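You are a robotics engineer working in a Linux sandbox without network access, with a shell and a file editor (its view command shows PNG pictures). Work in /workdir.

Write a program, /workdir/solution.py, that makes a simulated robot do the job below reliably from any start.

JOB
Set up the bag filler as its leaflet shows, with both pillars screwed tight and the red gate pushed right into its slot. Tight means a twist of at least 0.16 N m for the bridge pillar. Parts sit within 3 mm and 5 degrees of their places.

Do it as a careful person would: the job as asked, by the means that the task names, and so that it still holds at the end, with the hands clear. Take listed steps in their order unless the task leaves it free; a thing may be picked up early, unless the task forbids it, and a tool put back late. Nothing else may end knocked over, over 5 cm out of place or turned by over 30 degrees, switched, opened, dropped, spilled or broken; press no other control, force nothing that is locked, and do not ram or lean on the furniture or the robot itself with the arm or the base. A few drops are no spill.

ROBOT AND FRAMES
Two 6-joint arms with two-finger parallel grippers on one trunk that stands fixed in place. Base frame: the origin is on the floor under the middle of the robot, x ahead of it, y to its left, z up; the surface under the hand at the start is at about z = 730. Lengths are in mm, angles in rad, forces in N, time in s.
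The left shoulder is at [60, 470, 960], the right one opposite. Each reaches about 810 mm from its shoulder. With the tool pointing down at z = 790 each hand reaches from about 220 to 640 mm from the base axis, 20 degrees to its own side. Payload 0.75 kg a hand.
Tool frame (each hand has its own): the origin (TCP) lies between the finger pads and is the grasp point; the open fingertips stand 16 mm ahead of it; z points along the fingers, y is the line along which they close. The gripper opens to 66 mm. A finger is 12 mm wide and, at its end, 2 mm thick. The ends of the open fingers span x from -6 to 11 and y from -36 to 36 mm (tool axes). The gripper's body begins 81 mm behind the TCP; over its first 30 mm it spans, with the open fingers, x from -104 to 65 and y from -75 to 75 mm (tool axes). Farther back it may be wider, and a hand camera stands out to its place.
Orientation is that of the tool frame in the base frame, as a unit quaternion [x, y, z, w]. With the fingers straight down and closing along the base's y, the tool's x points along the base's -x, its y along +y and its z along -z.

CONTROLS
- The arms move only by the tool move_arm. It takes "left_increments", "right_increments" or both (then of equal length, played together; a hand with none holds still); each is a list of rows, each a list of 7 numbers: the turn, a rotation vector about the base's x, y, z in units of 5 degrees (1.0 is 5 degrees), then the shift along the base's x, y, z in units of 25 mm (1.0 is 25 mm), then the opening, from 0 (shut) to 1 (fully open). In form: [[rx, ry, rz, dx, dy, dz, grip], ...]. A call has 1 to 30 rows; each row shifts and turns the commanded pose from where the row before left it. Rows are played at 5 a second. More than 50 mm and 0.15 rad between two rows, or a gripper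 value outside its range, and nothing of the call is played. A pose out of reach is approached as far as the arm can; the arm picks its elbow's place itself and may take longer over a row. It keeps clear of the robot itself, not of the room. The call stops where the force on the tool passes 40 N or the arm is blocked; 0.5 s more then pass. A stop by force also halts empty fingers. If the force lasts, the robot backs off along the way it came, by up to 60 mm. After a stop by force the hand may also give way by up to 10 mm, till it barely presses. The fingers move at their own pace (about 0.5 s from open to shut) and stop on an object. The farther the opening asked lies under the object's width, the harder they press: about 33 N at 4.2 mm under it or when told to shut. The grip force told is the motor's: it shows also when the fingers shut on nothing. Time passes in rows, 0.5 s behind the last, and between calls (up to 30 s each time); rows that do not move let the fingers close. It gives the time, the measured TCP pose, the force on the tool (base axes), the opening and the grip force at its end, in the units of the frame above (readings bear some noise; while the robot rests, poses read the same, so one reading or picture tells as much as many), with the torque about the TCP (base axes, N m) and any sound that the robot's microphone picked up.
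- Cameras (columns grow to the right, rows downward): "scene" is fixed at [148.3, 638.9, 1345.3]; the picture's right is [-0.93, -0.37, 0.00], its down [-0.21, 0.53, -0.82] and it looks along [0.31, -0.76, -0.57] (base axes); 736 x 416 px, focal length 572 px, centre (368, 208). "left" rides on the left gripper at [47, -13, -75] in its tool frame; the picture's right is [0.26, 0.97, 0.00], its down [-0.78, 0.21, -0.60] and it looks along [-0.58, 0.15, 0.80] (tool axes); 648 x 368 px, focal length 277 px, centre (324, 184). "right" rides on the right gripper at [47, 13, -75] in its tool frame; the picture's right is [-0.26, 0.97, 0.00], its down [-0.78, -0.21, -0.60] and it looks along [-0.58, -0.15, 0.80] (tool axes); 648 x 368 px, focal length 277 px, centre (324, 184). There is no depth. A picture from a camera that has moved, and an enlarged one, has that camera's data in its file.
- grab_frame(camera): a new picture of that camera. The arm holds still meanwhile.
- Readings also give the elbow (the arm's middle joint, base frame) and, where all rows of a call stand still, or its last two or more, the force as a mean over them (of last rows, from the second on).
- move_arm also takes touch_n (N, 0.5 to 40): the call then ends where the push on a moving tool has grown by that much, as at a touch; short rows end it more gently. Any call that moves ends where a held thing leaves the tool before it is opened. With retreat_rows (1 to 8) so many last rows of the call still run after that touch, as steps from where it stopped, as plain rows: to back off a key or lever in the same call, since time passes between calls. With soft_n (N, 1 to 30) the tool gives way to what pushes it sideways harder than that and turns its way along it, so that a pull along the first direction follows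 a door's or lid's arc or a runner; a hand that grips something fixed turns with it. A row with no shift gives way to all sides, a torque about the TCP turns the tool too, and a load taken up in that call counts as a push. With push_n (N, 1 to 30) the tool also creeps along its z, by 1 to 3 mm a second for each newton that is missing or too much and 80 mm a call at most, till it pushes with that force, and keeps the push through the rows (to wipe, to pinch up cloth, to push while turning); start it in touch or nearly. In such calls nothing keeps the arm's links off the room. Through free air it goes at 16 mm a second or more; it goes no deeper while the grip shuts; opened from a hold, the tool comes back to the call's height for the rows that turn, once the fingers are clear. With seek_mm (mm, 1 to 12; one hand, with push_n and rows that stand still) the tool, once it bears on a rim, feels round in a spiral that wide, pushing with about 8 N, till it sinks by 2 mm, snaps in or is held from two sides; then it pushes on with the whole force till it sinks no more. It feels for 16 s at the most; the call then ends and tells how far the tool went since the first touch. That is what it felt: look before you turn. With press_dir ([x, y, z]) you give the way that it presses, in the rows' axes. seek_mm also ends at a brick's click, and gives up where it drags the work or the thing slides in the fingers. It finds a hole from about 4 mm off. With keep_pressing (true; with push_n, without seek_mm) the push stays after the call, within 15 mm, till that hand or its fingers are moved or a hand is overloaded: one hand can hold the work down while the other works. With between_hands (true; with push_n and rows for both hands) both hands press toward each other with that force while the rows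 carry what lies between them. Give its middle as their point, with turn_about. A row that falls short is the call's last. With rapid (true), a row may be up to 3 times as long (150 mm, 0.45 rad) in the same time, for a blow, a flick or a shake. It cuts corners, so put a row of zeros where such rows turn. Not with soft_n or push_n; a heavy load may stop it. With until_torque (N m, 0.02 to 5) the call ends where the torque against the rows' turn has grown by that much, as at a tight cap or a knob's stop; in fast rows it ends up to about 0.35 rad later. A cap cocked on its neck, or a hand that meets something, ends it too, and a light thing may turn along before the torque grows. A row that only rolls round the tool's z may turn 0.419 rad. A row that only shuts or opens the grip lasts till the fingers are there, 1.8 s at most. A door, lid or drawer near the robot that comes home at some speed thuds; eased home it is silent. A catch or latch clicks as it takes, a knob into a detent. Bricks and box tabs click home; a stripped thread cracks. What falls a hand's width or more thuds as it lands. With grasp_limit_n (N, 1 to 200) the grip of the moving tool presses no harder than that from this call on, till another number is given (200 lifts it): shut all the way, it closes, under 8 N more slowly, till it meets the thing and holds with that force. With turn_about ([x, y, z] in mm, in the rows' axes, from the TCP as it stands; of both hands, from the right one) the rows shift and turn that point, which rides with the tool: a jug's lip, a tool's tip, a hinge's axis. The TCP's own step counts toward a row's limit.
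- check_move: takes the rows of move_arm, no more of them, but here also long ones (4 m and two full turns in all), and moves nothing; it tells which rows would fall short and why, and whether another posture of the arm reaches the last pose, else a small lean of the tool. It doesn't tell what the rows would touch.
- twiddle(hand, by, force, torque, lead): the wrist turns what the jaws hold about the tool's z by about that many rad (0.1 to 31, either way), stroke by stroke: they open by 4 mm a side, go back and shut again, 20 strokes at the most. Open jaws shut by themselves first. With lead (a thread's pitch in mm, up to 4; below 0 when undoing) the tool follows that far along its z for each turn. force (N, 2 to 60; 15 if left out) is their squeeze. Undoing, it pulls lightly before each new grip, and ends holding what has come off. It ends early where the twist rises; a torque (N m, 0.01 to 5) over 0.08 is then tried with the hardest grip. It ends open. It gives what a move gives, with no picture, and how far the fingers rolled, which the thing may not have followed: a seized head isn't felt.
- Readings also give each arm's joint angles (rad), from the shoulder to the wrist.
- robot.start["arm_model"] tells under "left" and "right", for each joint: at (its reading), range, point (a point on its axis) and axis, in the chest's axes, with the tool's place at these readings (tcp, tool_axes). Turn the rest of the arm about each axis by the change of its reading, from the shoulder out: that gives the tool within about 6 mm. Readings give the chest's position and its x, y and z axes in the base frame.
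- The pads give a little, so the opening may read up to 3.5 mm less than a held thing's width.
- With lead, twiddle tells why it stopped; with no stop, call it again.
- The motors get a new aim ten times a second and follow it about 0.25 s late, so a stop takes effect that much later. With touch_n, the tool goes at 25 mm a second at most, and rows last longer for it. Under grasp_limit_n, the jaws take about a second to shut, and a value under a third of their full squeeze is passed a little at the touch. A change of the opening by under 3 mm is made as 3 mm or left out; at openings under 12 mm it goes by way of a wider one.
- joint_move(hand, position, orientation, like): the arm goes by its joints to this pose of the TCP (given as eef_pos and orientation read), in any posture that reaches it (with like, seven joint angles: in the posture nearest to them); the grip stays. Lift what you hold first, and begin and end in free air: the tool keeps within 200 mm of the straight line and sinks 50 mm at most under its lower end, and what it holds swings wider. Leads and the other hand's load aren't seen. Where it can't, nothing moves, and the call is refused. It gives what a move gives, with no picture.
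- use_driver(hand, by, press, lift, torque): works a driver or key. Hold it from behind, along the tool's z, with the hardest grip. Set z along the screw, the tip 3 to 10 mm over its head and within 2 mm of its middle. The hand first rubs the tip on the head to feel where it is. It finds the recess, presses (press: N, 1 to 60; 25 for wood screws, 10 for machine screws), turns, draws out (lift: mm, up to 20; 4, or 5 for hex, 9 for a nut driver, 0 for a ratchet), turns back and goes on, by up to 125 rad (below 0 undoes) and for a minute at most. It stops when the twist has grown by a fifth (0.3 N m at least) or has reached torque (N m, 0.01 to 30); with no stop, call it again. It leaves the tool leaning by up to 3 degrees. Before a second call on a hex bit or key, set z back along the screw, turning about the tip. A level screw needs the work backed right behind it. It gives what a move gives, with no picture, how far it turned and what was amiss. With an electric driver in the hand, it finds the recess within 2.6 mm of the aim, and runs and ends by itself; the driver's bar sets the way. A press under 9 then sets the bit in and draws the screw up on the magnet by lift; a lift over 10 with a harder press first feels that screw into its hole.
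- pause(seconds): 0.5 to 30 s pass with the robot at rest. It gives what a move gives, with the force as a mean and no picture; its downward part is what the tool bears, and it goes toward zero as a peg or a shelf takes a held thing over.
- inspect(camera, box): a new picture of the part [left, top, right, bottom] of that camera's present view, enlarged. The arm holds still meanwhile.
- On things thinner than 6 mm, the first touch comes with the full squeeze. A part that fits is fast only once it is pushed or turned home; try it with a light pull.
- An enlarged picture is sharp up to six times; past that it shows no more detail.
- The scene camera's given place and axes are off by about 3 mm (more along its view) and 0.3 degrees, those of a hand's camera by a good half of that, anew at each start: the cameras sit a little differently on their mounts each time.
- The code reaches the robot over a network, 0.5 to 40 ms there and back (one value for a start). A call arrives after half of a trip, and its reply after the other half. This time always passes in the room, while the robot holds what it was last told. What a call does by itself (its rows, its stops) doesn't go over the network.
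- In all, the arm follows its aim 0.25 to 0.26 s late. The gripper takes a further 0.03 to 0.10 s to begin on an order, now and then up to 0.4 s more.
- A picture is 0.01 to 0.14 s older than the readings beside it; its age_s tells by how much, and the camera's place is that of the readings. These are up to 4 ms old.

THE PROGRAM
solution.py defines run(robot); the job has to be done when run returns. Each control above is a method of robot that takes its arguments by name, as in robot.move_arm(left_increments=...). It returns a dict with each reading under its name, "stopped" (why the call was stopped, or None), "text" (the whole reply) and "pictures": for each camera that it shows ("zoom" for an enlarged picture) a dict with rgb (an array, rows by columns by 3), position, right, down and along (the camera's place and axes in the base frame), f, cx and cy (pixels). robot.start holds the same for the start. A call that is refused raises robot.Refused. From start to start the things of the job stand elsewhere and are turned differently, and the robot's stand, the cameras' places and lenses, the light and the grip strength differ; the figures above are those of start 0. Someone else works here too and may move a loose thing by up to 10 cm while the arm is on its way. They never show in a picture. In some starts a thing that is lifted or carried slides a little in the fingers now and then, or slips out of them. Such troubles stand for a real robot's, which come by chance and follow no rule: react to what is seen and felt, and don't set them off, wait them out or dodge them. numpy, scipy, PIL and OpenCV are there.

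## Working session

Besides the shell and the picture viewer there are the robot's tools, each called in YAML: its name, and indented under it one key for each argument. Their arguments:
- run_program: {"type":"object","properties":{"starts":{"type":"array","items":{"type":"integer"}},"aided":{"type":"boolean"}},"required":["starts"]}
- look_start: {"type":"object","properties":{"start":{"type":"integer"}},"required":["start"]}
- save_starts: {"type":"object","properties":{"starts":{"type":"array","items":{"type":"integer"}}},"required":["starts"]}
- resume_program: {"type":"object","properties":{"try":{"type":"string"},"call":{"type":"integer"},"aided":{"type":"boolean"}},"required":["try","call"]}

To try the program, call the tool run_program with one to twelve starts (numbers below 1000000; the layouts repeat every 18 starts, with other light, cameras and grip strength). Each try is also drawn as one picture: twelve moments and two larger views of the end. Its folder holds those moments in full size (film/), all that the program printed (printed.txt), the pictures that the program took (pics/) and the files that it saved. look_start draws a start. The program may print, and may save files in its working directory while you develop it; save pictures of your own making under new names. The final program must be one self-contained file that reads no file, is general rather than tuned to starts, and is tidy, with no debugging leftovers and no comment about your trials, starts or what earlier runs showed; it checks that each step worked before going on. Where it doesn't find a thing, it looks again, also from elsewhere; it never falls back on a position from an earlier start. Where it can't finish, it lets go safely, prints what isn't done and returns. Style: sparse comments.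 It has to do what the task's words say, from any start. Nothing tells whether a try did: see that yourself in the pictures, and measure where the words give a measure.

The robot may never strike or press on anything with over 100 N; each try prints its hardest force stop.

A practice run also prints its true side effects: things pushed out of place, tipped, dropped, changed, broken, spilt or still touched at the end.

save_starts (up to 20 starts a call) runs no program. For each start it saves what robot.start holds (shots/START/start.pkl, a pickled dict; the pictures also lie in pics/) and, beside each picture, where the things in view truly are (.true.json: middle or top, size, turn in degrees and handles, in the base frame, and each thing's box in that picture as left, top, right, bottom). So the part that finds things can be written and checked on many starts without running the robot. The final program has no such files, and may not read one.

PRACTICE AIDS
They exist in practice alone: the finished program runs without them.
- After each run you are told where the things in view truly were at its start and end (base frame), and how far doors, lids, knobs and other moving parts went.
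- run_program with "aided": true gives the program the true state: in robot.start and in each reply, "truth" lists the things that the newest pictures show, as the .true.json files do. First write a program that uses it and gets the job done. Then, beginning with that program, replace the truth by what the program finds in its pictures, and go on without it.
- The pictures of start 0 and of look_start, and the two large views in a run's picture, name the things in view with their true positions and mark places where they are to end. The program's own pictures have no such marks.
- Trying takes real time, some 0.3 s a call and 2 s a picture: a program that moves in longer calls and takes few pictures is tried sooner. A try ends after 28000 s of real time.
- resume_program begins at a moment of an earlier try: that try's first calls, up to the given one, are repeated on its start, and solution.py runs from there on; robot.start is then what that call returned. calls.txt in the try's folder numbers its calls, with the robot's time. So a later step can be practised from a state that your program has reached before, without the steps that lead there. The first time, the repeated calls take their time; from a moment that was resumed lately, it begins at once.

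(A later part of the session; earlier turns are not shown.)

```bash
cd /workdir && cat vis.py
```

```text
import cv2
import numpy as np
from scipy.spatial.transform import Rotation

EX, EY, EZ = np.eye(3)


def unit(v):
    return v / (np.linalg.norm(v, axis=-1, keepdims=True) + 1e-12)


def rot(v):
    return cv2.Rodrigues(np.asarray(v, float))[0]


def rotvec(R):
    return Rotation.from_matrix(R).as_rotvec()


def pose(p=(0, 0, 0), R=None):
    T = np.eye(4)
    T[:3, 3] = p
    if R is not None:
        T[:3, :3] = R
    return T


def flat(x, y, z, yaw=0.0):
    return pose((x, y, z), rot(EZ * yaw))


def inv(T):
    return np.linalg.inv(T)


def apply(T, P):
    return np.asarray(P) @ T[:3, :3].T + T[:3, 3]


def nudge(T, d):
    """T shifted by d[:3] and turned by d[3:] about its own origin, in the outer axes."""
    return pose(T[:3, 3] + d[:3], rot(d[3:]) @ T[:3, :3])


def gap(A, B):
    """The nudge that takes B to A."""
    return np.r_[A[:3, 3] - B[:3, 3], rotvec(A[:3, :3] @ B[:3, :3].T)]


def yaw_of(T):
    return np.arctan2(T[1, 0], T[0, 0])


BLUE, RED, YELLOW, WOOD, GREY, METAL, WHITE = range(7)
# Each colour is told from its surroundings by one mix of red, green and blue.
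MIX = np.array([[-1, 0, 1], [1, -1, 0], [.5, .5, -1], [1, 0, -1], [-1, 0, 1], [.6, .6, .6], [.6, .6, .6]], float)


class Box:
    def __init__(self, colour, lo, hi, round_by=0.0, lower_edges=True):
        self.colour, self.round, self.lower_edges = colour, round_by, lower_edges
        self.lo, self.hi = np.array(lo, float), np.array(hi, float)

    def edges(self, eye, step):
        lo, hi = self.lo + self.round, self.hi - self.round
        out = []
        for a in range(3):
            b, c = (a + 1) % 3, (a + 2) % 3
            n = int(np.clip((hi[a] - lo[a]) / step, 2, 60))
            along = lo[a] + (hi[a] - lo[a]) * (np.arange(n) + .7) / (n + .4)
            for sb in (-1, 1):
                for sc in (-1, 1):
                    if not self.lower_edges and ((b == 2 and sb < 0) or (c == 2 and sc < 0)):
                        continue
                    P = np.zeros((n, 3))
                    P[:, a], P[:, b], P[:, c] = along, (hi if sb > 0 else lo)[b], (hi if sc > 0 else lo)[c]
                    facing = int(sb * (eye[b] - P[0, b]) > self.round) + int(sc * (eye[c] - P[0, c]) > self.round)
                    if facing == 0 or (facing == 2 and self.round > .6):
                        continue
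                    T = np.tile(np.eye(3)[a], (n, 1))
                    corner = sb * np.eye(3)[b] + sc * np.eye(3)[c]
                    N = unit(np.cross(T[0], P[0] - eye))
                    N = N * np.sign(N @ corner + 1e-9)
                    P += self.round * (N if facing == 1 else corner * .7)
                    out.append((P, T, np.tile(N, (n, 1)), np.full(n, facing == 1)))
        return out

    def hides(self, P, eye, shrink):
        d = eye - P
        d = np.where(np.abs(d) < 1e-9, 1e-9, d)
        shrink = shrink + (self.round * .45 if shrink > 0 else 0)
        t1, t2 = (self.lo + shrink - P) / d, (self.hi - shrink - P) / d
        return np.maximum(np.minimum(t1, t2).max(1), 0) < np.minimum(np.maximum(t1, t2).min(1), 1)

    def distance(self, P):
        d = np.maximum(self.lo - P, P - self.hi)
        return np.linalg.norm(np.maximum(d, 0), axis=1) + np.minimum(d.max(1), 0)


class Lathe:
    """A turned solid: (radius, height) pairs from the bottom up, and further circles on its top."""

    def __init__(self, colour, profile, at=(0, 0), circles=(), smooth=(), solid=True):
        self.colour, self.profile, self.circles = colour, np.array(profile, float).reshape(-1, 2), circles
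        self.at, self.smooth, self.solid = np.array([at[0], at[1], 0.0]), smooth, solid

    def edges(self, eye, step):
        eye = eye - self.at
        out = []

        def ring(r, z):
            n = int(np.clip(2 * np.pi * r / step, 12, 90))
            a = np.arange(n) * 2 * np.pi / n
            U = np.c_[np.cos(a), np.sin(a), 0 * a]
            return U, U * r + EZ * z, np.cross(EZ, U)

        for r, z in self.circles:
            U, P, T = ring(r, z)
            out.append((P + self.at, T, U, np.zeros(len(P), bool)))
        if not len(self.profile):
            return out
        d = np.diff(self.profile, axis=0)
        normals = np.vstack([[0, -1], unit(np.c_[d[:, 1], -d[:, 0]]), [0, 1]])
        for i, (r, z) in enumerate(self.profile):
            U, P, T = ring(r, z)
            n0, n1 = (U * n[0] + EZ * n[1] for n in normals[i:i + 2])
            facing = sum((((eye - P) * n).sum(1) > 0).astype(int) for n in (n0, n1))
            keep = facing == 1 if i in self.smooth else facing > 0
            out.append((P[keep] + self.at, T[keep], (n0 + n1)[keep], facing[keep] == 1))
        for (r0, z0), (r1, z1), (nr, nz) in zip(self.profile, self.profile[1:], normals[1:]):
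            c = (r0 * nr - (eye[2] - z0) * nz) / (nr * np.hypot(*eye[:2]) + 1e-9) if nr > .2 else 2
            n = int(np.hypot(r1 - r0, z1 - z0) / step + .5)
            if abs(c) < .98 and n:
                for a in np.arctan2(eye[1], eye[0]) + np.array([-1, 1]) * np.arccos(c):
                    u = np.array([np.cos(a), np.sin(a), 0])
                    A, B = u * r0 + EZ * z0, u * r1 + EZ * z1
                    P = A + np.outer((np.arange(n) + .5) / n, B - A)
                    out.append((P + self.at, np.tile(unit(B - A), (n, 1)), np.tile(u * nr + EZ * nz, (n, 1)), np.ones(n, bool)))
        return out

    def hides(self, P, eye, shrink):
        hit = np.zeros(len(P), bool)
        if not self.solid:
            return hit
        P, d = P - self.at, eye - P
        dz = np.where(np.abs(d[:, 2]) < 1e-9, 1e-9, d[:, 2])
        for (r0, z0), (r1, z1) in zip(self.profile, self.profile[1:]):
            if z1 - z0 < 1:
                continue
            k = (r1 - r0) / (z1 - z0)
            ta, tb = (z0 + shrink - P[:, 2]) / dz, (z1 - shrink - P[:, 2]) / dz
            lo, hi = np.maximum(np.minimum(ta, tb), 0), np.minimum(np.maximum(ta, tb), 1)
            r, dr = r0 - shrink + k * (P[:, 2] - z0), k * dz
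            a = (d[:, :2] ** 2).sum(1) - dr ** 2
            b = (P[:, :2] * d[:, :2]).sum(1) - r * dr
            c = (P[:, :2] ** 2).sum(1) - r ** 2
            for t in (lo, hi, np.clip(-b / np.where(np.abs(a) < 1e-9, 1e-9, a), lo, hi)):
                hit |= (lo < hi) & (a * t * t + 2 * b * t + c < 0)
        return hit

    def distance(self, P):
        if not len(self.profile):
            return np.full(len(P), 1e3)
        r, z = np.hypot(*(P - self.at)[:, :2].T), P[:, 2]
        best = np.full(len(P), 1e3)
        for (r0, z0), (r1, z1) in zip(self.profile, self.profile[1:]):
            if z1 > z0:
                side = (r - np.interp(z, (z0, z1), (r0, r1))) * (z1 - z0) / np.hypot(r1 - r0, z1 - z0)
                d = np.c_[side, np.maximum(z0 - z, z - z1)]
                best = np.minimum(best, np.linalg.norm(np.maximum(d, 0), axis=1) + np.minimum(d.max(1), 0))
        return best


class Thing:
    def __init__(self, name, shape, T=None):
        self.name, self.shape, self.T, self.last = name, shape, T, None
        self.round = isinstance(shape[0], Lathe)

    def distance(self, P):
        P = apply(inv(self.T), P)
        return np.min([solid.distance(P) for solid in self.shape], axis=0)


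class Picture:
    def __init__(self, data):
        self.rgb = np.asarray(data["rgb"]).astype(np.float32)
        self.f, self.centre = float(data["f"]), np.array([data["cx"], data["cy"]], float) - .5
        axes = np.array([data["right"], data["down"], data["along"]], float).T
        self.told = pose(data["position"], Rotation.from_matrix(axes).as_matrix())
        self.size = np.array(self.rgb.shape[1::-1])
        self.soft = cv2.GaussianBlur(self.rgb, (0, 0), .7)
        self.blocked = np.zeros(self.rgb.shape[:2], np.uint8)

    def project(self, C):
        return C[..., :2] / np.maximum(C[..., 2:], 1e-3) * self.f + self.centre

    def sample(self, image, uv):
        uv = uv.astype(np.float32)
        return cv2.remap(image, uv[..., 0], uv[..., 1], cv2.INTER_LINEAR, borderMode=cv2.BORDER_REPLICATE)


def outline(pic, cam, thing, others, spacing=5.0):
    """Points on those edges of a thing that the picture should show."""
    rel = inv(cam) @ thing.T
    eye = inv(rel)[:3, 3]
    parts = []
    for k, solid in enumerate(thing.shape):
        if solid.colour is None:
            continue
        middle = (solid.lo + solid.hi) / 2 if isinstance(solid, Box) else solid.at + EZ * 20
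        step = max(spacing * np.linalg.norm(eye - middle) / pic.f, .6)
        parts += [(*e, np.full(len(e[0]), solid.colour), np.full(len(e[0]), k)) for e in solid.edges(eye, step)]
    P, T, N, rim, colour, index = (np.concatenate(x) for x in zip(*parts))
    C = apply(rel, P)
    uv = pic.project(C)
    keep = (C[:, 2] > 15) & (uv > 3).all(1) & (uv < pic.size - 4).all(1)
    keep[keep] = pic.blocked[uv[keep, 1].astype(int), uv[keep, 0].astype(int)] == 0
    for other in [thing] + [o for o in others if o is not thing and o.T is not None]:
        to = inv(other.T) @ thing.T
        for solid in other.shape:
            if keep.any():
                keep[keep] = ~solid.hides(apply(to, P[keep]), apply(to, eye), .3)
    P, T, N, rim, colour, index, C, uv = (x[keep] for x in (P, T, N, rim, colour, index, C, uv))
    t = unit(pic.project(C + .1 * T @ rel[:3, :3].T) - uv)
    n = np.c_[t[:, 1], -t[:, 0]]
    n *= np.where(((pic.project(C + .1 * N @ rel[:3, :3].T) - uv) * n).sum(1) < 0, -1, 1)[:, None]
    return dict(P=P, uv=uv, n=n, rim=rim, colour=colour, index=index)


def edge_strength(pic, E, offsets):
    """How much of an edge lies at each offset along each point's normal."""
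    n = E["n"][:, None]
    t = n[..., ::-1] * [1, -1]
    at = E["uv"][:, None] + n * offsets[None, :, None]
    slope = sum(pic.sample(pic.soft, at + t * k - n * .75) - pic.sample(pic.soft, at + t * k + n * .75) for k in (-1.3, 0, 1.3)) / 3
    own = (slope * MIX[E["colour"]][:, None]).sum(2)
    any_edge = np.linalg.norm(slope, axis=2) * .6
    coloured = (E["colour"] < METAL)[:, None]
    return np.where(coloured & E["rim"][:, None], np.maximum(own, 0), any_edge)


def find_edges(pic, E, reach):
    """The offset of the likeliest edge from each point, and a weight for it."""
    if not len(E["uv"]):
        return np.zeros(0), np.zeros(0)
    step = .5 if reach < 7 else 1.0
    offsets = np.arange(-reach, reach + .01, step)
    S = edge_strength(pic, E, offsets)
    peak = np.zeros(S.shape, bool)
    peak[:, 1:-1] = (S[:, 1:-1] >= S[:, :-2]) & (S[:, 1:-1] > S[:, 2:])
    score = np.where(peak, S / (S + 12), 0) * np.exp(-(offsets / reach) ** 2)
    k = np.clip(score.argmax(1), 1, len(offsets) - 2)
    i = np.arange(len(k))
    a, b, c = S[i, k - 1], S[i, k], S[i, k + 1]
    shift = offsets[k] + step * np.clip(.5 * (a - c) / np.minimum(a - 2 * b + c, -1e-6), -.5, .5)
    return shift, np.where(peak[i, k] & (b > 2.5), b * b / (b * b + 50), 0)


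def pixel_slopes(pic, cam, W, n, about):
    """How far world points move along their normals in the picture per nudge about a point."""
    C = apply(inv(cam), W)
    g = np.c_[n, -(n * C[:, :2]).sum(1) / C[:, 2]] * (pic.f / C[:, 2:]) @ cam[:3, :3].T
    return np.c_[g, np.cross(W - about, g)]


BOARD_TOP, BASE_TOP, STUD_TOP, STUD_Y = 739.0, 16.0, 28.0, 68.0
SHAPES = dict(
    board=[Box(GREY, (-159.5, -269.5, -1), (159.5, 269.5, 0)), Box(WOOD, (80, 135, 0), (120, 235, 16)),
           Box(WOOD, (60, -220, 0), (120, -160, 20)),
           Box(WOOD, (-100, 40, 0), (-50, 50, 18), 1), Box(WOOD, (-100, -50, 0), (-50, -40, 18), 1),
           Box(WOOD, (-79, 203, 0), (-71, 253, 12), 1), Box(WOOD, (-34, 203, 0), (-26, 253, 12), 1)],
    base=[Box(BLUE, (-49.8, -94.8, 2.2), (49.8, 94.8, 16.2), 3), Lathe(BLUE, [(31, 16), (31, 23)], circles=[(27.6, 23)])]
    + [Lathe(METAL, [(4, 16), (4, 27), (3.1, 28)], at=(0, y), smooth=(1, 2)) for y in (-STUD_Y, STUD_Y)],
    pillar=[Lathe(METAL, [(12, 0), (12, 47), (12.1, 48), (12.1, 82)], smooth=(2,)),
            Lathe(METAL, [(6, 82), (6, 95.8), (4.5, 99)], smooth=(1,))],
    cup=[Lathe(METAL, [(25.5, 0), (25.4, 38)], circles=[(23.4, 38)])],
    bridge=[Box(BLUE, (-15, -83, 16), (15, 83, 31)), Box(BLUE, (-23, -23, 16.2), (23, 23, 38)),
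            Box(BLUE, (-33, -23, 16.2), (-22, 23, 20.7)), Lathe(BLUE, [], circles=[(15.5, 38)])]
    + [Lathe(BLUE, [], at=(0, y), circles=[(6.3, 31)]) for y in (-STUD_Y, STUD_Y)] + [Lathe(None, [(15, 0), (15, 16)])],
    gate=[Box(RED, (-29.5, -17, 0), (36.4, 17, 3)), Box(RED, (-37.4, -12, 0), (-29.4, 12, 24), 2.1)],
    hopper=[Lathe(WHITE, [(18, 12), (18, 20), (42, 52), (42, 70)], circles=[(39.1, 70)], smooth=(1, 2)),
            Lathe(None, [(15, 0), (15, 12)])],
    cover=[Lathe(YELLOW, [(43, 7), (43, 10)]), Lathe(YELLOW, [(10.8, 10), (11.7, 23), (11.5, 27), (9.9, 30)], smooth=(1, 2)),
           Lathe(None, [(38, 0), (38, 7)])])

# One finger as two convex pieces, in tool axes, with y counted outward from its pad.
FINGER = [np.array([(x, y, z) for x, z, ys in piece for y in ys], float) for piece in (
    [(10.5, 14, (0, 2.5)), (-1.5, 14, (0, 2.5)), (22, -44, (3.5, 20)), (-28, -44, (3.5, 20))],
    [(21, -42, (4, 21)), (29, -49, (4, 23)), (30, -56, (4, 25)), (27, -63, (4, 26)), (22, -66, (4, 27)),
     (-28, -44, (4, 21)), (-33, -62, (4, 26))])]


def mask_fingers(pic, mount, width):
    for side in (-1, 1):
        for piece in FINGER:
            P = (piece + EY * width / 2) * [1, side, 1]
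            hull = cv2.convexHull(pic.project(apply(inv(mount), P)).clip(-2e4, 2e4).astype(np.int32))
            cv2.fillConvexPoly(pic.blocked, hull, 1)
    grow = int(pic.f / 277 * 7) * 2 + 1
    pic.blocked = cv2.dilate(pic.blocked, np.ones((grow, grow), np.uint8))


def solve_robust(J, shift, weight, prior, pull, scale):
    x = np.zeros(J.shape[1])
    for _ in range(4):
        w = weight / (1 + ((shift - J @ x) / scale) ** 2) ** 2
        H = J.T @ (J * w[:, None])
        x = np.linalg.solve(H + prior, J.T @ (w * shift) + prior @ pull)
    return x, H


def slide_to_fit(pic, cam, things, others, reach):
    """Turns the camera so that the coloured outlines fall on the picture's edges."""
    Es = [outline(pic, cam, t, others, 9) for t in things]
    E = {k: np.concatenate([e[k] for e in Es]) for k in Es[0]}
    E = {k: v[E["rim"] & (E["colour"] < METAL)] for k, v in E.items()}
    if len(E["uv"]) < 15:
        return cam
    span = int(reach * 1.5) + 12
    S = edge_strength(pic, E, np.arange(-span, span + 1.0))
    S = cv2.GaussianBlur((S / (S + 15)).astype(np.float32), (9, 1), 1.5)
    grid = np.arange(-reach, reach + 1, 2.0)
    moves = np.array([(u, v, a) for u in grid for v in grid for a in np.linspace(-1, 1, 9) * reach / 600])
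    arm = E["uv"] - pic.centre
    ray = np.c_[arm / pic.f, np.ones(len(arm))]
    J = pixel_slopes(pic, np.eye(4), ray, E["n"], np.zeros(3))[:, 3:]
    turns = np.c_[-moves[:, 1] / pic.f, moves[:, 0] / pic.f, moves[:, 2]]
    k = np.clip(np.rint(J @ turns.T).astype(int) + span, 0, 2 * span)
    score = S[np.arange(len(S))[:, None], k].mean(0) * (1 - .1 * (moves[:, :2] ** 2).sum(1) / reach ** 2)
    return cam @ pose(R=rot(-turns[score.argmax()]))


def fit_camera(pics, cam, things, others, reaches, sigma, guess=None):
    """The camera's pose from things of known place, with the share of their edges that was found."""
    prior = np.diag(1 / np.repeat(sigma, 3) ** 2)
    guess = cam if guess is None else guess
    H, share, count = np.zeros((6, 6)), 0.0, 0
    for reach in reaches:
        rows = []
        for pic in pics:
            for thing in things:
                E = outline(pic, cam, thing, others)
                rows.append((-pixel_slopes(pic, cam, apply(thing.T, E["P"]), E["n"], cam[:3, 3]), *find_edges(pic, E, reach)))
        J, shift, weight = (np.concatenate(x) for x in zip(*rows))
        if len(shift) < 10:
            break
        x, H = solve_robust(J, shift, weight * .3, prior, gap(guess, cam), reach / 3)
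        cam = nudge(cam, x)
        good = (np.abs(shift - J @ x) < 1.2) & (weight > .2)
        share, count = good.mean(), good.sum()
    return cam, H, share, count


SCATTER = np.random.default_rng(0).normal(size=(6000, 6))


def shift_group(group, about, d):
    centre = apply(group[0].T, about)
    for thing in group:
        thing.T = nudge(pose(centre), d) @ pose(-centre) @ thing.T


def outlines(views, group, others, about, spacing):
    for pic, cam in views:
        for thing in group:
            E = outline(pic, cam, thing, others, spacing)
            if len(E["uv"]):
                yield pic, E, pixel_slopes(pic, cam, apply(thing.T, E["P"]), E["n"], apply(group[0].T, about))


def hunt(views, group, others, spread, about, span=45):
    """Tries many nudges at once and keeps the one that puts most of the outline on edges."""
    rows = [(J, edge_strength(pic, E, np.arange(-span, span + .1, .5))) for pic, E, J in outlines(views, group, others, about, 5)]
    if not rows:
        return
    J, S = (np.concatenate(x)[::sum(len(r[0]) for r in rows) // 300 + 1] for x in zip(*rows))
    S = np.pad(S * S / (S * S + 100), ((0, 0), (1, 1))).astype(np.float32)
    moves = np.vstack([np.zeros(6), SCATTER * spread])
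    for blur, shrink in ((4, .3), (2, .1), (1, 0)):
        k = np.clip(np.rint(2 * (J @ moves.T + span) + 1).astype(int), 0, S.shape[1] - 1)
        score = np.take_along_axis(cv2.GaussianBlur(S, (17, 1), blur), k, 1).mean(0)
        best = moves[np.argsort(score * (.004 * ((moves / spread) ** 2).sum(1) - 1))[:25]]
        moves = np.vstack([best, (best[:, None] + SCATTER[:150] * spread * shrink).reshape(-1, 6)])
    shift_group(group, about, best[0])


def fit_thing(views, thing, others, spread, about=(0, 0, 0), riders=()):
    """Moves a thing, with its riders, onto its edges in (picture, camera pose) views; gives the share and count found."""
    spread, group, guess = np.array(spread, float), [thing, *riders], thing.T @ pose(about)
    hunt(views, group, others, spread, about)
    if spread.max() > 3:
        hunt(views, group, others, spread / 3, about)
    for reach in (4, 2.5, 2):
        rows = [(J, *find_edges(pic, E, reach)) for pic, E, J in outlines(views, group, others, about, 4)]
        if sum(len(r[0]) for r in rows) < 6:
            return 0.0, 0
        J, shift, weight = (np.concatenate(x) for x in zip(*rows))
        x, _ = solve_robust(J, shift, weight * .3, np.diag(spread ** -2), gap(guess, thing.T @ pose(about)), reach / 3)
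        shift_group(group, about, x)
    good = (np.abs(shift - J @ x) < 1.2) & (weight > .2)
    return good.mean(), good.sum()


# The lines of a finger's silhouette, in the same terms, with the number of points to take on each.
FINGER_LINES = [((-13.8, 3.53, -20.3), (-1, -.04, 15.08), 14), ((-1, -.04, 15.08), (8.7, .09, 15.33), 4),
                ((9.04, 3.07, 13.35), (15.5, 16.5, -18.24), 12)]


def fit_mount(pic, mount, width):
    """Where the camera truly sits on the hand, from the dark outline of the fingers."""
    ends = [(np.array(a), np.array(b), (k + 1) / (n + 1)) for a, b, n in FINGER_LINES for k in range(n)]
    P = np.array([(a + (b - a) * t + EY * width / 2) * [1, side, 1] for side in (-1, 1) for a, b, t in ends])
    T = np.array([(b - a) * [1, side, 1] for side in (-1, 1) for a, b, t in ends])
    sides = np.repeat([-1, 1], len(ends))[:, None]
    grey, told = pic.soft.mean(2), mount
    prior = np.diag(1 / np.repeat([1.7, .003], 3) ** 2)
    for reach in (14, 9, 5, 3, 2):
        uv = pic.project(apply(inv(mount), P))
        n = unit(pic.project(apply(inv(mount), P + T * .01)) - uv)[:, ::-1] * [1, -1] * sides
        offsets = np.arange(-reach, reach + .01, .25)
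        out, near, inner = (pic.sample(grey, uv[:, None] + n[:, None] * (offsets + k)[:, None]) for k in (.75, -.75, -2.5))
        S = (out - near) * (inner < 120)
        x, _ = solve_robust(-pixel_slopes(pic, mount, P, n, mount[:3, 3]), offsets[S.argmax(1)], (S.max(1) > 10) * 2.0,
                            prior, gap(told, mount), reach / 3)
        mount = nudge(mount, x)
    return mount if np.mean((np.abs(offsets[S.argmax(1)]) < 1) & (S.max(1) > 10)) > .6 else None


TINTS = {BLUE: (-1, 0, 1), RED: (1, -1, 0), YELLOW: (0, 1, -1)}
# The height within each thing at which its footprint is the easiest to spot from above.
LEVELS = dict(base=12, pillar=81, cup=37, bridge=25, gate=1.5, hopper=69, cover=8.5)


def likely_places(views, thing, floor, others, count, step=2.0):
    """Matches a thing's footprint against the pictures, warped to a view from above."""
    level, colour = LEVELS[thing.name], thing.shape[0].colour
    X, Y = np.meshgrid(np.arange(140, 720, step), np.arange(-540, 440, step))
    W = np.dstack([X, Y, np.full(X.shape, floor + level)])

    def streaks(image):
        g = np.dstack([cv2.Sobel(image, cv2.CV_32F, *d) / 8 for d in ((1, 0), (0, 1))]) @ np.array([1, 1j])
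        return g * g / (np.abs(g) ** 2 + 9)

    total, cover = np.zeros(X.shape, complex), np.full(X.shape, .3)
    for pic, cam in views:
        C = apply(inv(cam), W)
        uv = pic.project(C)
        seen = (C[..., 2] > 20) & (uv > 3).all(2) & (uv < pic.size - 4).all(2) & (pic.sample(pic.blocked, uv) == 0)
        rgb = pic.sample(pic.soft, uv)
        total += seen * (np.clip(rgb @ TINTS[colour] / (rgb.mean(2) + 20), 0, 1) if colour in TINTS else streaks(rgb.mean(2)))
        cover += seen
    taken = np.zeros(X.shape, bool)
    for other in others:
        if other.T is not None and other.name in LEVELS and other is not thing:
            at = np.dstack([X, Y, np.full(X.shape, other.T[2, 3] + LEVELS[other.name])])
            taken |= other.distance(at.reshape(-1, 3)).reshape(X.shape) < 4
    image = total / cover * ~taken
    span = np.arange(-120, 121, step) if not thing.round else np.arange(-60, 61, step)
    patch = np.dstack([*np.meshgrid(span, span), np.full((len(span),) * 2, level)])
    yaws = [0.0] if thing.round else np.radians(np.arange(-90, 90, 7.5))
    scores = []
    for yaw in yaws:
        d = Thing("", thing.shape, flat(0, 0, 0, yaw)).distance(patch.reshape(-1, 3)).reshape(patch.shape[:2])
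        if colour in TINTS:
            inside, around = d <= 0, (d > 4) & (d < 14)
            kernel = inside / inside.sum() - .7 * around / around.sum()
        else:
            kernel = np.conj(streaks(cv2.GaussianBlur((d <= 0) * np.float32(20), (0, 0), .7)))
        scores.append(cv2.filter2D(image.real, -1, kernel.real + 0.0, borderType=cv2.BORDER_CONSTANT)
                      - cv2.filter2D(image.imag, -1, kernel.imag + 0.0, borderType=cv2.BORDER_CONSTANT))
    best, turn = np.where(taken, -1, np.max(scores, axis=0)), np.argmax(scores, axis=0)
    places = []
    for _ in range(count):
        k = np.unravel_index(best.argmax(), best.shape)
        places += [flat(X[k], Y[k], floor, yaws[turn[k]] + half) for half in ([0] if thing.round else [0, np.pi])]
        best[np.hypot(X - X[k], Y - Y[k]) < 25] = -1
    return places
```

```bash
cd /workdir && cat mon.py full.py cont.sh tmp/sol_gate_trials.py br.sh tr.sh ed.py
```

```text
"""Development monitor: wraps the job's methods to log what they do."""
import sys,time,traceback,functools
from dev import *
import job as J, vis as V, arm as A, plan as P
from job import *
from geo import draw,savem
def deg(d): return np.r_[d[:3],np.degrees(d[3:])]
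LOG=open('mon.txt','w'); S=dict(n=0,depth=0,robot=None)
def log(*a):
    print('%4d'%(S['robot'].n if S['robot'] else 0),' '*S['depth']+' '.join(('%.2f'%x if isinstance(x,(float,np.floating)) else str(x)) for x in a),file=LOG,flush=True)
def wrap(obj,name,after=None,before=None):
    f=getattr(obj,name)
    @functools.wraps(f)
    def g(*a,**k):
        st=before(*a,**k) if before else None
        S['depth']+=1
        try: r=f(*a,**k)
        except Exception as e:
            if not hasattr(e,'told'): e.told=1; log('!!',name,type(e).__name__,e)
            raise
        finally: S['depth']-=1
        if after: after(st,r,*a,**k)
        return r
    setattr(obj,name,g)
def truth(job,names=None):
    r=job.robot.grab_frame(camera='scene'); tr=r.get('truth')
    if tr is None: return
    tr=tr['things'] if isinstance(tr,dict) else tr
    log('TRUTH',' | '.join('%s %s y%d t%d z%d'%(t['name'].split()[-1],[int(c) for c in t['centre'][:2]],t['yaw']+90,t['tilt'],t['foot_top_z'][0]) for t in tr if (names is None or t['name'].split()[-1] in names) and 'leaflet' not in t['name']))
fits=[]
wrap(J,'fit_camera',lambda st,r,*a,**k: fits.append('cam %.2f/%d'%r[2:]))
wrap(J,'fit_thing',lambda st,r,*a,**k: fits.append('%s %.2f/%d'%(a[1].name,*r)))
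def take():
    s=' '.join(fits[-10:]); fits.clear(); return s
def look_b(job,arm,*a,**k): fits.clear(); return arm.pose,arm.hold,job.base.T
def look_a(st,r,job,arm,*a,**k):
    S['n']+=1; cv2.imwrite('o%03d.jpg'%S['n'],draw(r[0],r[1],job.things())[...,::-1])
    pickle.dump(dict(rgb=r[0].rgb.astype(np.uint8),f=r[0].f,centre=r[0].centre,blocked=np.packbits(r[0].blocked),cam=r[1],mount=arm.mount,hold=arm.hold,first=arm.first_hold,held=arm.held and arm.held.name,width=arm.width,things=[(t.name,t.T) for t in job.things()]),open('l%03d.pkl'%S['n'],'wb'))
    for p,c in S.pop('side',[]): cv2.imwrite('s%03d.jpg'%S['n'],draw(p,c,job.things())[...,::-1])
    if arm.held is job.gate and job.bridge in job.mounted: log('NOSE',nose(job),'true',tnose(job.robot.last.get('truth',[])))
    log('look',S['n'],arm.side[0],arm.pose[:3,3].round(1),'surp',deg(gap(arm.pose,st[0])),'base',deg(gap(job.base.T,st[2]))[[0,1,5]],take(),*(['hold',deg(gap(arm.hold@pose(apply(inv(arm.first_hold),PAD)),arm.first_hold@pose(apply(inv(arm.first_hold),PAD))))] if arm.held else []))
wrap(Job,'look',look_a,look_b)
wrap(Job,'watch',lambda st,r,job,arm,part,*a,**k: log('watch',part.name,part.T[:3,3],'moved',deg(gap(part.T,st)),take()),lambda job,arm,part,*a,**k: part.T)
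wrap(Job,'spot',lambda st,r,job,views,part,*a,**k: log('spot',part.name,None if part.T is None else (part.T[:3,3],round(np.degrees(yaw_of(part.T)))),take()))
wrap(Job,'find_board',lambda st,r,job: log('board',job.board.T[:3,3],np.degrees(yaw_of(job.board.T)),take()))
wrap(Arm,'settle',lambda st,r,arm,*a,**k: log('settle',S['robot'].n-st,deg(r)),lambda *a,**k:S['robot'].n)
wrap(Arm,'set_grip',lambda st,r,arm,w,**k: log('grip',w,arm.width,arm.squeeze,'shift',deg(gap(arm.pose,st))),lambda arm,*a,**k:arm.pose)
def play_a(st,r,arm,*a,**k):
    if r['stopped'] or r.get('sound'): log('** stopped',r['stopped'],'sound',r.get('sound'))
wrap(Arm,'play',play_a)
wrap(Job,'lower',lambda st,r,job,arm,at,a,*c,**k: log('lower',S['robot'].n-st,'to',a,'reached',r,'off',deg(gap(arm.pose,at(r))),'F',arm.force),lambda *a,**k:S['robot'].n)
tws=[]
wrap(Job,'twist',lambda st,r,job,arm: tws.append(r))
wrap(Job,'tighten',lambda st,r,job,arm,*a: (log('TIGHTEN',r,np.array(tws)),tws.clear()))
wrap(Job,'pillar_height',lambda st,r,*a: log('height',r))
def conf_a(st,r,job,arm,part,seat,*a,**k): log('confirm',part.name,deg(gap(part.T,job.base.T@seat)),take()); truth(job,('base',part.name))
wrap(Job,'confirm',conf_a)
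def stg(s): return '%s t%d w%d az%d>%d to %s cost %.1f'%(s.arm.side,round(np.degrees(np.arccos(np.clip(-s.tool[2,2],-1,1)))),s.grip.width,np.degrees(yaw_of(s.pick)+s.grip.heading),np.degrees(yaw_of(s.place)+s.grip.heading),s.place[:3,3].round(),s.cost)
def grasp_a(st,r,job,part,stages): job.busy.first_hold=job.busy.hold
wrap(Job,'grasp',grasp_a,lambda job,part,s: log('PICK',part.name,len(s),stg(s[0])))
Arm.first_hold=None
def rec_b(job,afresh): log('RECOVER',afresh); truth(job)
wrap(Job,'recover',None,rec_b)
wrap(Job,'notice_moves',lambda st,r,*a: log('others',take()))
def side_a(st,r,job,part): S['side']=r; fits.append('SIDE%d'%len(r))
wrap(Job,'side_views',side_a)
def tnose(tr):
    g=[t for t in tr if 'gate' in t['name']]; b=[t for t in tr if t['name']=='filler base']
    if not g or not b: return None
    g=g[0]; b=b[0]
    G=pose(g['centre'],rot(EZ*np.radians(g['yaw']+90))@rot(EY*np.radians(g['tilt'])))@pose((.5,0,-12))
    return np.r_[apply(inv(flat(*b['centre'][:2],821,np.radians(b['yaw']+90)))@G,NOSE)-MOUTH,g['tilt'],g['yaw']-b['yaw']].round(1)
def nose(job):
    G=inv(job.bridge.T)@job.gate.T; return np.r_[apply(G,NOSE)-MOUTH,np.degrees(rotvec(G[:3,:3]))].round(1)
wrap(Job,'lip_misplaced',lambda st,r,*a: r and log('** lip flipped'))
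def carry_on(robot,folder,n):
    try:
        job=restore(robot,folder,n)
        for step in job.steps()[len(job.mounted)+1:]: job.attempt(*step[1:])
        print('all done')
    except: log(traceback.format_exc())
    class R: robot=S['robot']
    truth(R); log('END')
for n in('mount','set_pillar','slide_gate','prepare','finish','lift','travel','bring','enter_slot'): wrap(Job,n)
def att_a(st,r,job,*a,**k): save(job)
wrap(Job,'attempt',att_a)
wrap(J,'plan_strokes',lambda st,r,*a: log('STROKES',r[0].side,round(np.degrees(np.arccos(np.clip(-r[1][2,2],-1,1)))),np.degrees(r[2]),np.degrees(r[3])))
for n in('put','release','screw','survey'): wrap(Job,n,None,lambda *a,n=n,**k: log(n.upper()))
def zoom(job,arm,at,name,w=160):
    cam=arm.pose@arm.mount; C=apply(inv(cam),at); u,v=C[:2]/C[2]*277+[324,184]; h=w*368//648
    box=[int(np.clip(u-w/2,0,648-w)),int(np.clip(v-h/2,0,368-h))]; box+=[box[0]+w,box[1]+h]
    z=arm.picture(box); cv2.imwrite(name+'.png',z.rgb.astype(np.uint8)[...,::-1]); cv2.imwrite(name+'o.png',draw(z,cam,job.things())[...,::-1])
    pickle.dump((z,cam,[(t.name,t.T) for t in job.things()]),open(name+'.pkl','wb'))
def start(robot,n=0):
    S['robot']=Log(robot); S['robot'].n=n; return S['robot']
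def save(job):
    r=job.robot; job.robot=None
    for a in job.arms: a.robot=None
    pickle.dump(job,open('state_%d.pkl'%r.n,'wb')); log('STATE',r.n)
    job.robot=r
    for a in job.arms: a.robot=r
def restore(robot,folder,n):
    job=pickle.load(open('/workdir/runs/%s/state_%d.pkl'%(folder,n),'rb')); job.robot=start(robot,n)
    for a in job.arms:
        a.robot=job.robot; a.going=getattr(a,'going',np.zeros(6))
        if not hasattr(a,'lens'): a.lens=Picture(load('/workdir/runs/%s/log.pkl'%folder)[0][2]['pictures'][a.side])
    for t in [job.board,job.base,*job.parts]: t.shape=SHAPES[t.name]; t.last=getattr(t,'last',None)
    job.blind=getattr(job,'blind',0); job.stages=getattr(job,'stages',[])
    return job
class Replay(Log):
    def __init__(s,robot,folder,upto):
        s.old=load('/workdir/runs/%s/log.pkl'%folder)[:upto+1]; s.r=robot; s.start=s.old[0][2]; s.Refused=robot.Refused if robot else Exception
        s.f=open('log.pkl','wb'); s.n=0; s.put('start',{},s.start)
    def __getattr__(s,name):
        def f(**k):
            s.n+=1
            if s.n<len(s.old):
                assert s.old[s.n][0]==name,(s.n,name,s.old[s.n][0])
                k,r=s.old[s.n][1:]
            else: r=getattr(s.r,name)(**k)
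            s.put(name,k,r); return r
        return f
def replay(robot,folder,n):
    S['robot']=Replay(robot,folder,n); return S['robot']
def yaws(job):
    tr=job.robot.grab_frame(camera='scene')['truth']
    return [(t['name'].split()[-1],[int(c) for c in t['centre'][:2]],int(t['yaw']+90)) for t in tr if 'base' in t['name'] or ('pillar' in t['name'] and t['foot_top_z'][0]>750)]
wrap(Job,'push_gate',lambda st,r,job,arm: log('PUSHED',S['robot'].n-st,'depth',job.gate_depth()),lambda *a:S['robot'].n)
def gate_trials(job,errors):
    seat = job.mounted[job.bridge] @ pose(MOUTH - NOSE + EX * SLOT_DEPTH)
    for a in sorted(job.arms,key=lambda a:a is not job.busy): job.travel(a,job.home(a))
    hd=pose(GRIPS['gate'][0].point); seat=seat@hd@pose(R=rot(EY*DIP*1.3))@inv(hd); arm=job.bring(job.gate,seat); save(job); gh=job.gate_hand
    for side,roll,z,x in errors:
        def hand(arm,depth,lift=0.):
            E=pose(NOSE+EY*side*arm.sign+EX*x+EZ*z,rot(np.radians([roll*arm.sign,0,0])))@pose(-NOSE)
            return gh(arm,depth,lift)@arm.hold@E@inv(arm.hold)
        job.gate_hand=hand
        try:
            job.enter_slot(arm); del job.gate_hand
            job.push_gate(arm)
            log('RESULT',side,roll,z,x,'depth',job.gate_depth(),'true',tnose(job.robot.last['truth']))
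            for d in np.arange(job.gate_depth(),-12,-4):
                job.gate.T=arm.pose@arm.hold
                at=lambda d: job.bridge.T@pose(MOUTH-NOSE+EX*d)@inv(arm.hold)
                arm.step(arm.joints_for(at(d-4))-arm.joints_for(at(d))+.5*arm.trim(arm.miss(at(d),PAD)*[0,1,1,0,0,0],PAD),learn=False)
            job.gate.T=arm.pose@arm.hold
        except Trouble as e: log('RESULT',side,roll,z,x,e); job.__dict__.pop('gate_hand',0)
        job.back_off(arm)
        if not arm.held: break
        job.look(arm)
        if np.arctan2(inv(arm.hold)[0,2],-inv(arm.hold)[2,2])<.12:
            job.set_aside(arm); arm=job.bring(job.gate,seat)
    job.attempt(job.slide_gate,tries=3)
import sys; sys.path.insert(0,'/workdir')
from mon import *
def run(robot):
    try: J.run(start(robot))
    except: log(traceback.format_exc())
    class R: robot=S['robot']
    truth(R); log('END')
#!/bin/bash
# cont.sh 042_start0 548
printf "import sys; sys.path.insert(0,'/workdir')\nfrom mon import *\ndef run(robot): carry_on(robot,'$1',$2)\n" > /workdir/solution.py
import sys; sys.path.insert(0,'/workdir')
from mon import *
def run(robot):
    job=restore(robot,'032_start1',600)
    try: gate_trials(job,((0,0,0,0),(2,0,0,0),(-2,0,0,0),(0,1,0,0),(0,-1,0,0),(0,0,0,1.5),(0,0,0,-1.5),(0,0,1.5,0),(0,0,-1.5,0)))
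    except: log(traceback.format_exc())
    truth(job)
#!/bin/bash
# brief view of runs: br.sh 032
for d in /workdir/runs/$1*; do [ -f $d/mon.txt ] || continue; echo "=== $(basename $d) $(tail -1 $d/mon.txt | cut -c1-5)"; grep -E "${2:-STROKES|TIGHTEN|confirm|!!|PICK|\*\*|RECOVER|Not done}" $d/mon.txt | grep -v 'r=f(' | sed 's/  */ /g' | cut -c1-${3:-150}; done
#!/bin/bash
# tr.sh run n0 from to side : trace using the last look before 'from'
n=$(grep -E " look [0-9]+ ${5:0:1} " runs/$1*/mon.txt | awk -v a=$3 '$1<=a {n=$3} END {print n}')
python3 g4.py $1 $2 $n $3 $4 $5 | sed 's/  */ /g;s/\[ /[/g' | cut -d'b' -f1
"""usage: python3 ed.py < patch ; blocks: @@ file \n old \n ==== \n new"""
import sys
ok=True
for blk in sys.stdin.read().split('@@ ')[1:]:
    f,rest=blk.split('\n',1); old,new=rest.split('====\n',1); s=open(f.strip()).read()
    if '\n....\n' in old:
        a,b=old.split('....\n'); i=s.find(a); j=s.find(b,i+len(a)) if i>=0 else -1
        if s.count(a)!=1 or j<0: print('FAIL range',f,repr(a[:60]),s.count(a)); ok=False; continue
        s=s[:i]+new+s[j+len(b):]
    elif s.count(old)!=1: print('FAIL',f,s.count(old),repr(old[:70])); ok=False; continue
    else: s=s.replace(old,new)
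    open(f.strip(),'w').write(s)
print('ok' if ok else 'ERRORS')
```

```bash
cd /workdir && grep -n "STATE" runs/046_start14/mon.txt | head -12; awk '$1>=559 && $1<=700' runs/046_start14/mon.txt | sed 's/  */ /g;s/\[ /[/g' | cut -c1-230 | head -60
```

```text
1:   6 STATE 6
20:  19 STATE 19
156: 259 STATE 259
277: 444 STATE 444
303: 483 STATE 483
353: 559 STATE 559
 559 TRUTH bridge [506, 1] y0 t0 z821 | base [511, 1] y0 t0 z739
 559 STATE 559
 559 PICK gate 1 left t36 w24 az0>0 to [492. 8. 836.] cost 7.4
 565 look 93 l [307. 233.5 863.5] surp [-0.27 -0.33 -0.09 -0.08 0.03 -0.06] base [0.02 0.02 -0.01] cam 0.87/239 base 0.79/147
 565 watch gate [408.8 234.97 751.27] moved [0.12 -0.09 0.19 -0. 0. -0.18] gate 0.76/60
 565 others gate 0.76/60
 566 grip 42 41.70 0.00 shift [-0.89 -0.15 -0. 0.09 -0.14 0.16]
 568 look 94 l [371.6 235.5 820.7] surp [-0.23 0.32 0.13 -0.08 -0.03 0.08] base [-0.1 0.04 0.02] cam 0.90/145 base 0.80/43
 568 watch gate [409.33 235.04 750.72] moved [0.53 0.07 -0.56 0. 0. -0.02] gate 0.74/92
 568 settle 0 [1.16 -0.53 -1.39 0.19 0.39 -0.41]
 570 look 95 l [372.5 234.8 774.5] surp [-0.14 -0. 0.08 0.02 0.04 -0. ] base [0. 0. 0.] cam 0.88/107 base 0.00/0 base 0.00/0
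 570 watch gate [409.27 235.07 750.89] moved [-0.06 0.04 0.17 -0. 0. -0.01] gate 0.72/98
 570 settle 0 [0.31 0.31 0.08 0.31 -0.19 0.16]
 571 grip 0 22.80 33.00 shift [0.43 -0.59 -0.82 0.38 0.05 0.08]
 574 grip 66.00 63.60 0.10 shift [-1.59 0.21 -0.86 0.05 0.27 0.23]
 575 look 96 r [298.2 -409.3 1010. ] surp [-0.5 0.91 0.01 0.15 0.09 -0.01] base [-0.03 0.02 -0.01] cam 0.86/430 base 0.79/190
 576 NOSE [-46.1 228.5 -57. 0.7 1. -0.1] true [-45.3 230.6 -56.6 1. 1. ]
 576 look 97 l [372.9 236.4 808.1] surp [0.07 -0.2 -0.23 0.02 0.05 -0.03] base [0. -0.05 -0.02] cam 0.88/592 SIDE1 gate 0.91/124 gate 0.90/123 gate 0.88/121 gate 0.76/105 gate 0.17/44 cam 0.90/134 base 0.79/33 hold [0.1 0.14 -1.62
 581 NOSE [-19. 5.3 27.7 0.5 8.6 7.7] true [-17.6 6.5 28. 8. 9. ]
 581 look 98 l [404.7 3.7 902.1] surp [-0.22 0.04 -0.08 0.03 0.05 0.04] base [0.03 -0.01 0.02] cam 0.89/693 SIDE1 gate 0.86/137 gate 0.87/138 gate 0.88/140 gate 0.88/140 gate 0.12/31 cam 0.87/374 base 0.76/207 hold [0.09 0.19 -1.5
 584 NOSE [-10.1 4.5 13.7 0.6 8.6 8. ] true [-9.6 5.5 14. 8. 9. ]
 584 look 99 l [413.5 2.5 888. ] surp [0. -0.05 0.24 -0.03 -0.01 0.03] base [-0.2 0.06 0.01] cam 0.86/688 SIDE1 gate 0.92/145 gate 0.92/145 gate 0.92/144 gate 0.90/142 gate 0.15/38 cam 0.87/369 base 0.78/222 hold [0.09 0.3 -1.57 -
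 584 settle 0 [0.34 -0.24 -0.65 -0.11 0.07 -0.36]
 591 lower 7 to 1.20 reached 0.91 off [-0.59 -0.34 -0.13 0.14 -0.09 0.23] F [-4.5 10. 0.2]
 615 NOSE [3.7 -0.9 -0.4 1. -6. 0.4] true [6.2 -1. -8.4 7. 0. ]
 615 look 100 l [429.5 6.5 857.4] surp [-0.19 0.04 -0.2 0.02 0.04 -0.01] base [5.15 -0.2 -0.28] cam 0.58/540 SIDE1 gate 0.09/13 gate 0.89/91 gate 0.40/38 gate 0.02/5 gate 0.04/12 cam 1.00/84 base 0.67/124 hold [0.76 0.25 -0.84 -0.
 615 !! enter_slot Trouble the gate does not go into its slot
 615 RECOVER False
 616 TRUTH cup [511, 0] y4 t0 z755 | bridge [506, 1] y0 t5 z819 | gate [459, 0] y0 t7 z834 | hopper [541, -190] y0 t0 z747 | cover [424, -192] y160 t0 z739 | pillar [511, 69] y-9 t0 z755 | pillar [511, -67] y-78 t0 z755 | board [4
 621 NOSE [-9.1 -2.1 34. 0.6 -5.6 0.3] true [-11.6 -2. 26.2 6. 0. ]
 621 look 101 l [411.9 5.8 891.6] surp [-0.01 -0.08 -0.05 -0.02 -0. -0.04] base [-5.28 0.27 0.29] cam 0.82/626 SIDE1 gate 0.77/130 gate 0.78/131 gate 0.75/127 gate 0.39/70 gate 0.10/25 cam 0.98/132 base 0.74/111 hold [0.97 -0.18 -
 621 SURVEY
 621 PUT
 626 NOSE [-58.3 86.7 -68.2 -0.4 0.7 0.2] true [-57.3 88. -68.6 1. 0. ]
 626 look 102 l [364.9 95.2 796. ] surp [-0.25 0.05 -0.19 0.06 0.03 -0. ] base [0. 0. 0.] cam 0.82/761 SIDE1 gate 0.92/151 gate 0.92/151 gate 0.93/151 gate 0.85/139 gate 0.10/26 cam 0.93/163 base 1.00/29 hold [1.3 -0.47 -2.64 0.18
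 627 settle 0 [0.22 0.75 -0.39 0.27 -0.14 -0.13]
 629 lower 2 to 8 reached 7.19 off [-0.27 0.41 -0.06 0.09 -0.12 -0.06] F [1. -0.9 3.7]
 631 NOSE [-58.6 87.8 -96.4 0.1 -0.1 -0.1] true [-57.3 88. -97.6 1. 0. ]
 631 look 103 l [364.4 96.3 766.9] surp [-0.24 0.5 -0.18 -0.02 0.03 0. ] base [0.02 -0.3 -0.01] cam 0.80/653 SIDE1 gate 0.92/150 gate 0.92/150 gate 0.93/151 gate 0.84/136 gate 0.19/34 cam 0.93/115 base 1.00/35 hold [1.29 -0.54 -2.
 636 lower 5 to -6 reached 1.86 off [0.93 -1.04 -0.41 -0.51 -0.74 -0.08] F [-3.5 4.2 12.8]
 638 NOSE [-56.2 84.9 -101.5 -0.5 -1.1 -0.1] true [-56.5 86. -103.3 2. 0. ]
 638 look 104 l [365.9 93.9 761.4] surp [0.08 -0.26 -0.03 0.01 -0. -0.02] base [-0.01 0.34 -0.01] cam 0.79/648 SIDE1 gate 0.75/122 gate 0.75/121 gate 0.76/123 gate 0.76/124 gate 0.19/35 cam 0.95/114 base 1.00/36 hold [0.88 -0.39 -
 638 RELEASE
 640 grip 42 41.90 0.00 shift [0.35 -0.23 0.3 -0.03 -0.15 0. ]
 642 look 105 l [365.6 94.5 799.8] surp [-0. -0.13 -0.49 0.01 0.09 -0.01] base [0.05 0. -0.03] cam 0.92/217 base 1.00/39
 642 watch gate [398.22 93.66 738.92] moved [2.42 -1.35 -0.08 0. 0. -0.51] gate 0.88/109
 642 PICK gate 1 left t30 w24 az0>0 to [491. 9. 836.] cost 6.3
 644 look 106 l [306.8 93.6 856.9] surp [-0.29 -0.1 -0.03 -0.04 0.04 0.05] base [0.01 -0.08 0.01] cam 0.93/312 base 0.96/91
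 644 watch gate [398.66 93.75 738.61] moved [0.44 0.09 -0.31 0. 0. -0.12] gate 0.79/65
 644 others gate 0.80/66
 645 grip 42 41.90 0.00 shift [0.18 0.24 0.22 -0.06 -0.15 -0.17]
 648 look 107 l [363.3 94.3 808.5] surp [-0.01 -0.02 -0.06 -0.05 -0.06 0.01] base [0.04 -0.02 -0.01] cam 0.96/300 base 1.00/88
 648 watch gate [398.34 93.61 738.88] moved [-0.32 -0.13 0.26 0. 0. 0.11] gate 0.79/100
 648 settle 0 [-0.63 -0.35 -0.69 0.23 0.18 0.36]
 650 look 108 l [363.4 93.6 763.2] surp [0.01 -0.01 0.08 -0.01 -0.02 0. ] base [0.02 -0.04 -0. ] cam 0.91/196 base 0.94/60
 650 watch gate [398.45 93.54 738.79] moved [0.1 -0.07 -0.09 0. 0. 0.01] gate 0.77/109
 650 settle 0 [-0.66 0.18 -0.49 0.05 0.01 -0.11]
 651 grip 0 22.80 32.80 shift [-0.09 -0.48 -0.11 0.07 0.05 -0.12]
 654 NOSE [-57.9 87.5 -69.1 0.6 0.9 -0.5] true [-56.3 88. -69.6 1. 0. ]
 654 look 109 l [362.3 95.8 797.3] surp [-0.16 -0.1 -0.27 -0. 0.02 0.01] base [0.04 -0. 0.02] cam 0.83/772 SIDE1 gate 0.93/151 gate 0.93/151 gate 0.93/151 gate 0.93/151 gate 0.09/26 cam 0.93/194 base 0.97/39 hold [0.11 0.21 -1.6 -
```

```bash
cd /workdir && cat g4.py dev.py; ls; ls runs | tail -30
```

```text
"""per-call true nose and hand PAD offset: g4.py run n0 look from to side"""
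import sys,re; from lk import *; from job import *
run=sys.argv[1]; L=load(folder(run)+'/log.pkl'); n0,look_n,a,b=map(int,sys.argv[2:6]); side=sys.argv[6]
p,d,W=look(run,look_n); br=[t for t in W if t.name=='bridge'][0].T
told=lambda r: pose(r[side+'_eef_pos'],Rotation.from_quat(r[side+'_orientation']).as_matrix())
call=[int(l.split()[0]) for l in open(folder(run)+'/mon.txt') if re.search(r'look %d '%look_n,l)][-1]
E=d['cam']@inv(d['mount'])@inv(told([x[2] for x in L[:call-n0+1] if side+"_eef_pos" in x[2]][-1]))
for i in range(a,b+1):
    n,k,r=L[i-n0]
    if n!='move_arm' or side+'_increments' not in k: continue
    G=inv(br)@E@told(r)@d['hold']; H=apply(G,(-33.4,0,16))-MOUTH+[69.8,0,-16]; rows=np.array(k[side+'_increments']).sum(0)
    g=[t for t in r['truth'] if 'gate' in t['name']][0]; B=[t for t in r['truth'] if t['name']=='filler base'][0]
    sg=1 if H[2]>g['centre'][2]-854 else -1
    T=pose(g['centre'],rot(EZ*np.radians(g['yaw']+90))@rot(EY*np.radians(g['tilt']*sg)))@pose((.5,0,-12))
    N=apply(inv(flat(*B['centre'][:2],821,np.radians(B['yaw']+90)))@T,NOSE)-MOUTH
    print(i,'true',N.round(1),'t',g['tilt']*sg,'y',int(g['yaw']-B['yaw']),'| pad',H.round(1),'rpy',np.degrees(rotvec(G[:3,:3])).round(1),'d',(rows[3:6]*25).round(1),'base',B['centre'][:2])
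import numpy as np, pickle
from scipy.spatial.transform import Rotation as Ro
np.set_printoptions(precision=2,suppress=True,linewidth=200)
class Log:
    def __init__(s,robot):
        s.r=robot; s.start=robot.start; s.Refused=robot.Refused; s.f=open('log.pkl','wb'); s.n=0
        s.put('start',{},robot.start)
    def put(s,name,k,r):
        pickle.dump((name,k,r),s.f); s.f.flush()
    def __getattr__(s,name):
        def f(**k):
            s.n+=1
            r=getattr(s.r,name)(**k); s.put(name,k,r)
            if name!='inspect': s.last=r
            return r
        return f
def load(p):
    out=[]
    with open(p,'rb') as f:
        while True:
            try: out.append(pickle.load(f))
            except EOFError: return out
D=Ro.from_quat([0,1,0,0])
class Simple:
    def __init__(s,robot):
        s.r=robot; st=robot.start
        s.cmd={h:[np.array(st[h+'_eef_pos']),Ro.from_quat(st[h+'_orientation'])] for h in('left','right')}
    def mv(s,h,p,R=None,g=1,n=None,quiet=True,**k):
        cmd=s.cmd
        p=np.array(p,float); R=cmd[h][1] if R is None else R
        d=p-cmd[h][0]; w=(R*cmd[h][1].inv()).as_rotvec()
        n=n or int(max(1,np.ceil(np.linalg.norm(d)/25),np.ceil(np.linalg.norm(w)/0.12)))
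        r=s.r.move_arm(**{h+'_increments':[list(w/n/np.radians(5))+list(d/n/25)+[g]]*n},**k)
        cmd[h]=[p,R]
        if not quiet or r['stopped']: print(h,p,'t',r['t'],'err',np.array(r[h+'_eef_pos'])-p,np.degrees((Ro.from_quat(r[h+'_orientation'])*R.inv()).as_rotvec()),'F',r[h+'_force'],r[h+'_moment'],r['stopped'])
        return r
def ori(az,tilt,roll=0):
    return Ro.from_euler('z',az,degrees=True)*Ro.from_euler('y',-tilt,degrees=True)*D*Ro.from_euler('z',roll,degrees=True)
def projp(pic,P):
    d=np.atleast_2d(P)-np.array(pic['position']); z=d@np.array(pic['along'])
    return np.c_[pic['cx']+pic['f']*(d@np.array(pic['right']))/z,pic['cy']+pic['f']*(d@np.array(pic['down']))/z]
def rayp(pic,u,v):
    return np.array(pic['along'])+np.array(pic['right'])*(u-pic['cx'])/pic['f']+np.array(pic['down'])*(v-pic['cy'])/pic['f']
def atz(pic,u,v,z):
    d=rayp(pic,u,v);o=np.array(pic['position']); return o+d*(z-o[2])/d[2]
__pycache__
arm.py
br.sh
cont.sh
dev.py
ed.py
exp.py
f1.py
f2.py
f3.py
f4.py
fitgeo.py
full.py
g1.py
g2.py
g3.py
g4.py
geo.py
h1.py
h2.py
h3.py
j1.py
j2.py
j3.py
j4.py
j5.py
j6.py
j7.py
job.py
k1.py
k2.py
k3.py
k4.py
kin.py
last.sh
lk.py
mon.py
mont.py
p1.py
p2.py
par.json
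pics
plan.py
q1.py
q2.py
runs
s1.py
shots
solution.py
start0
t1.py
t2.py
t3.py
t4.py
t5.py
t6.py
t7.py
tmp
tr.sh
vis.py
zs.py
039_start1
040_start1
041_start1
042_start0
042_start2
042_start6
042_start7
043_start0
044_start1
044_start2
044_start4
044_start5
044_start6
044_start7
044_start8
044_start9
045_start4
046_start10
046_start11
046_start12
046_start13
046_start14
046_start15
046_start16
046_start17
046_start18
046_start19
046_start3
046_start8
r015
```

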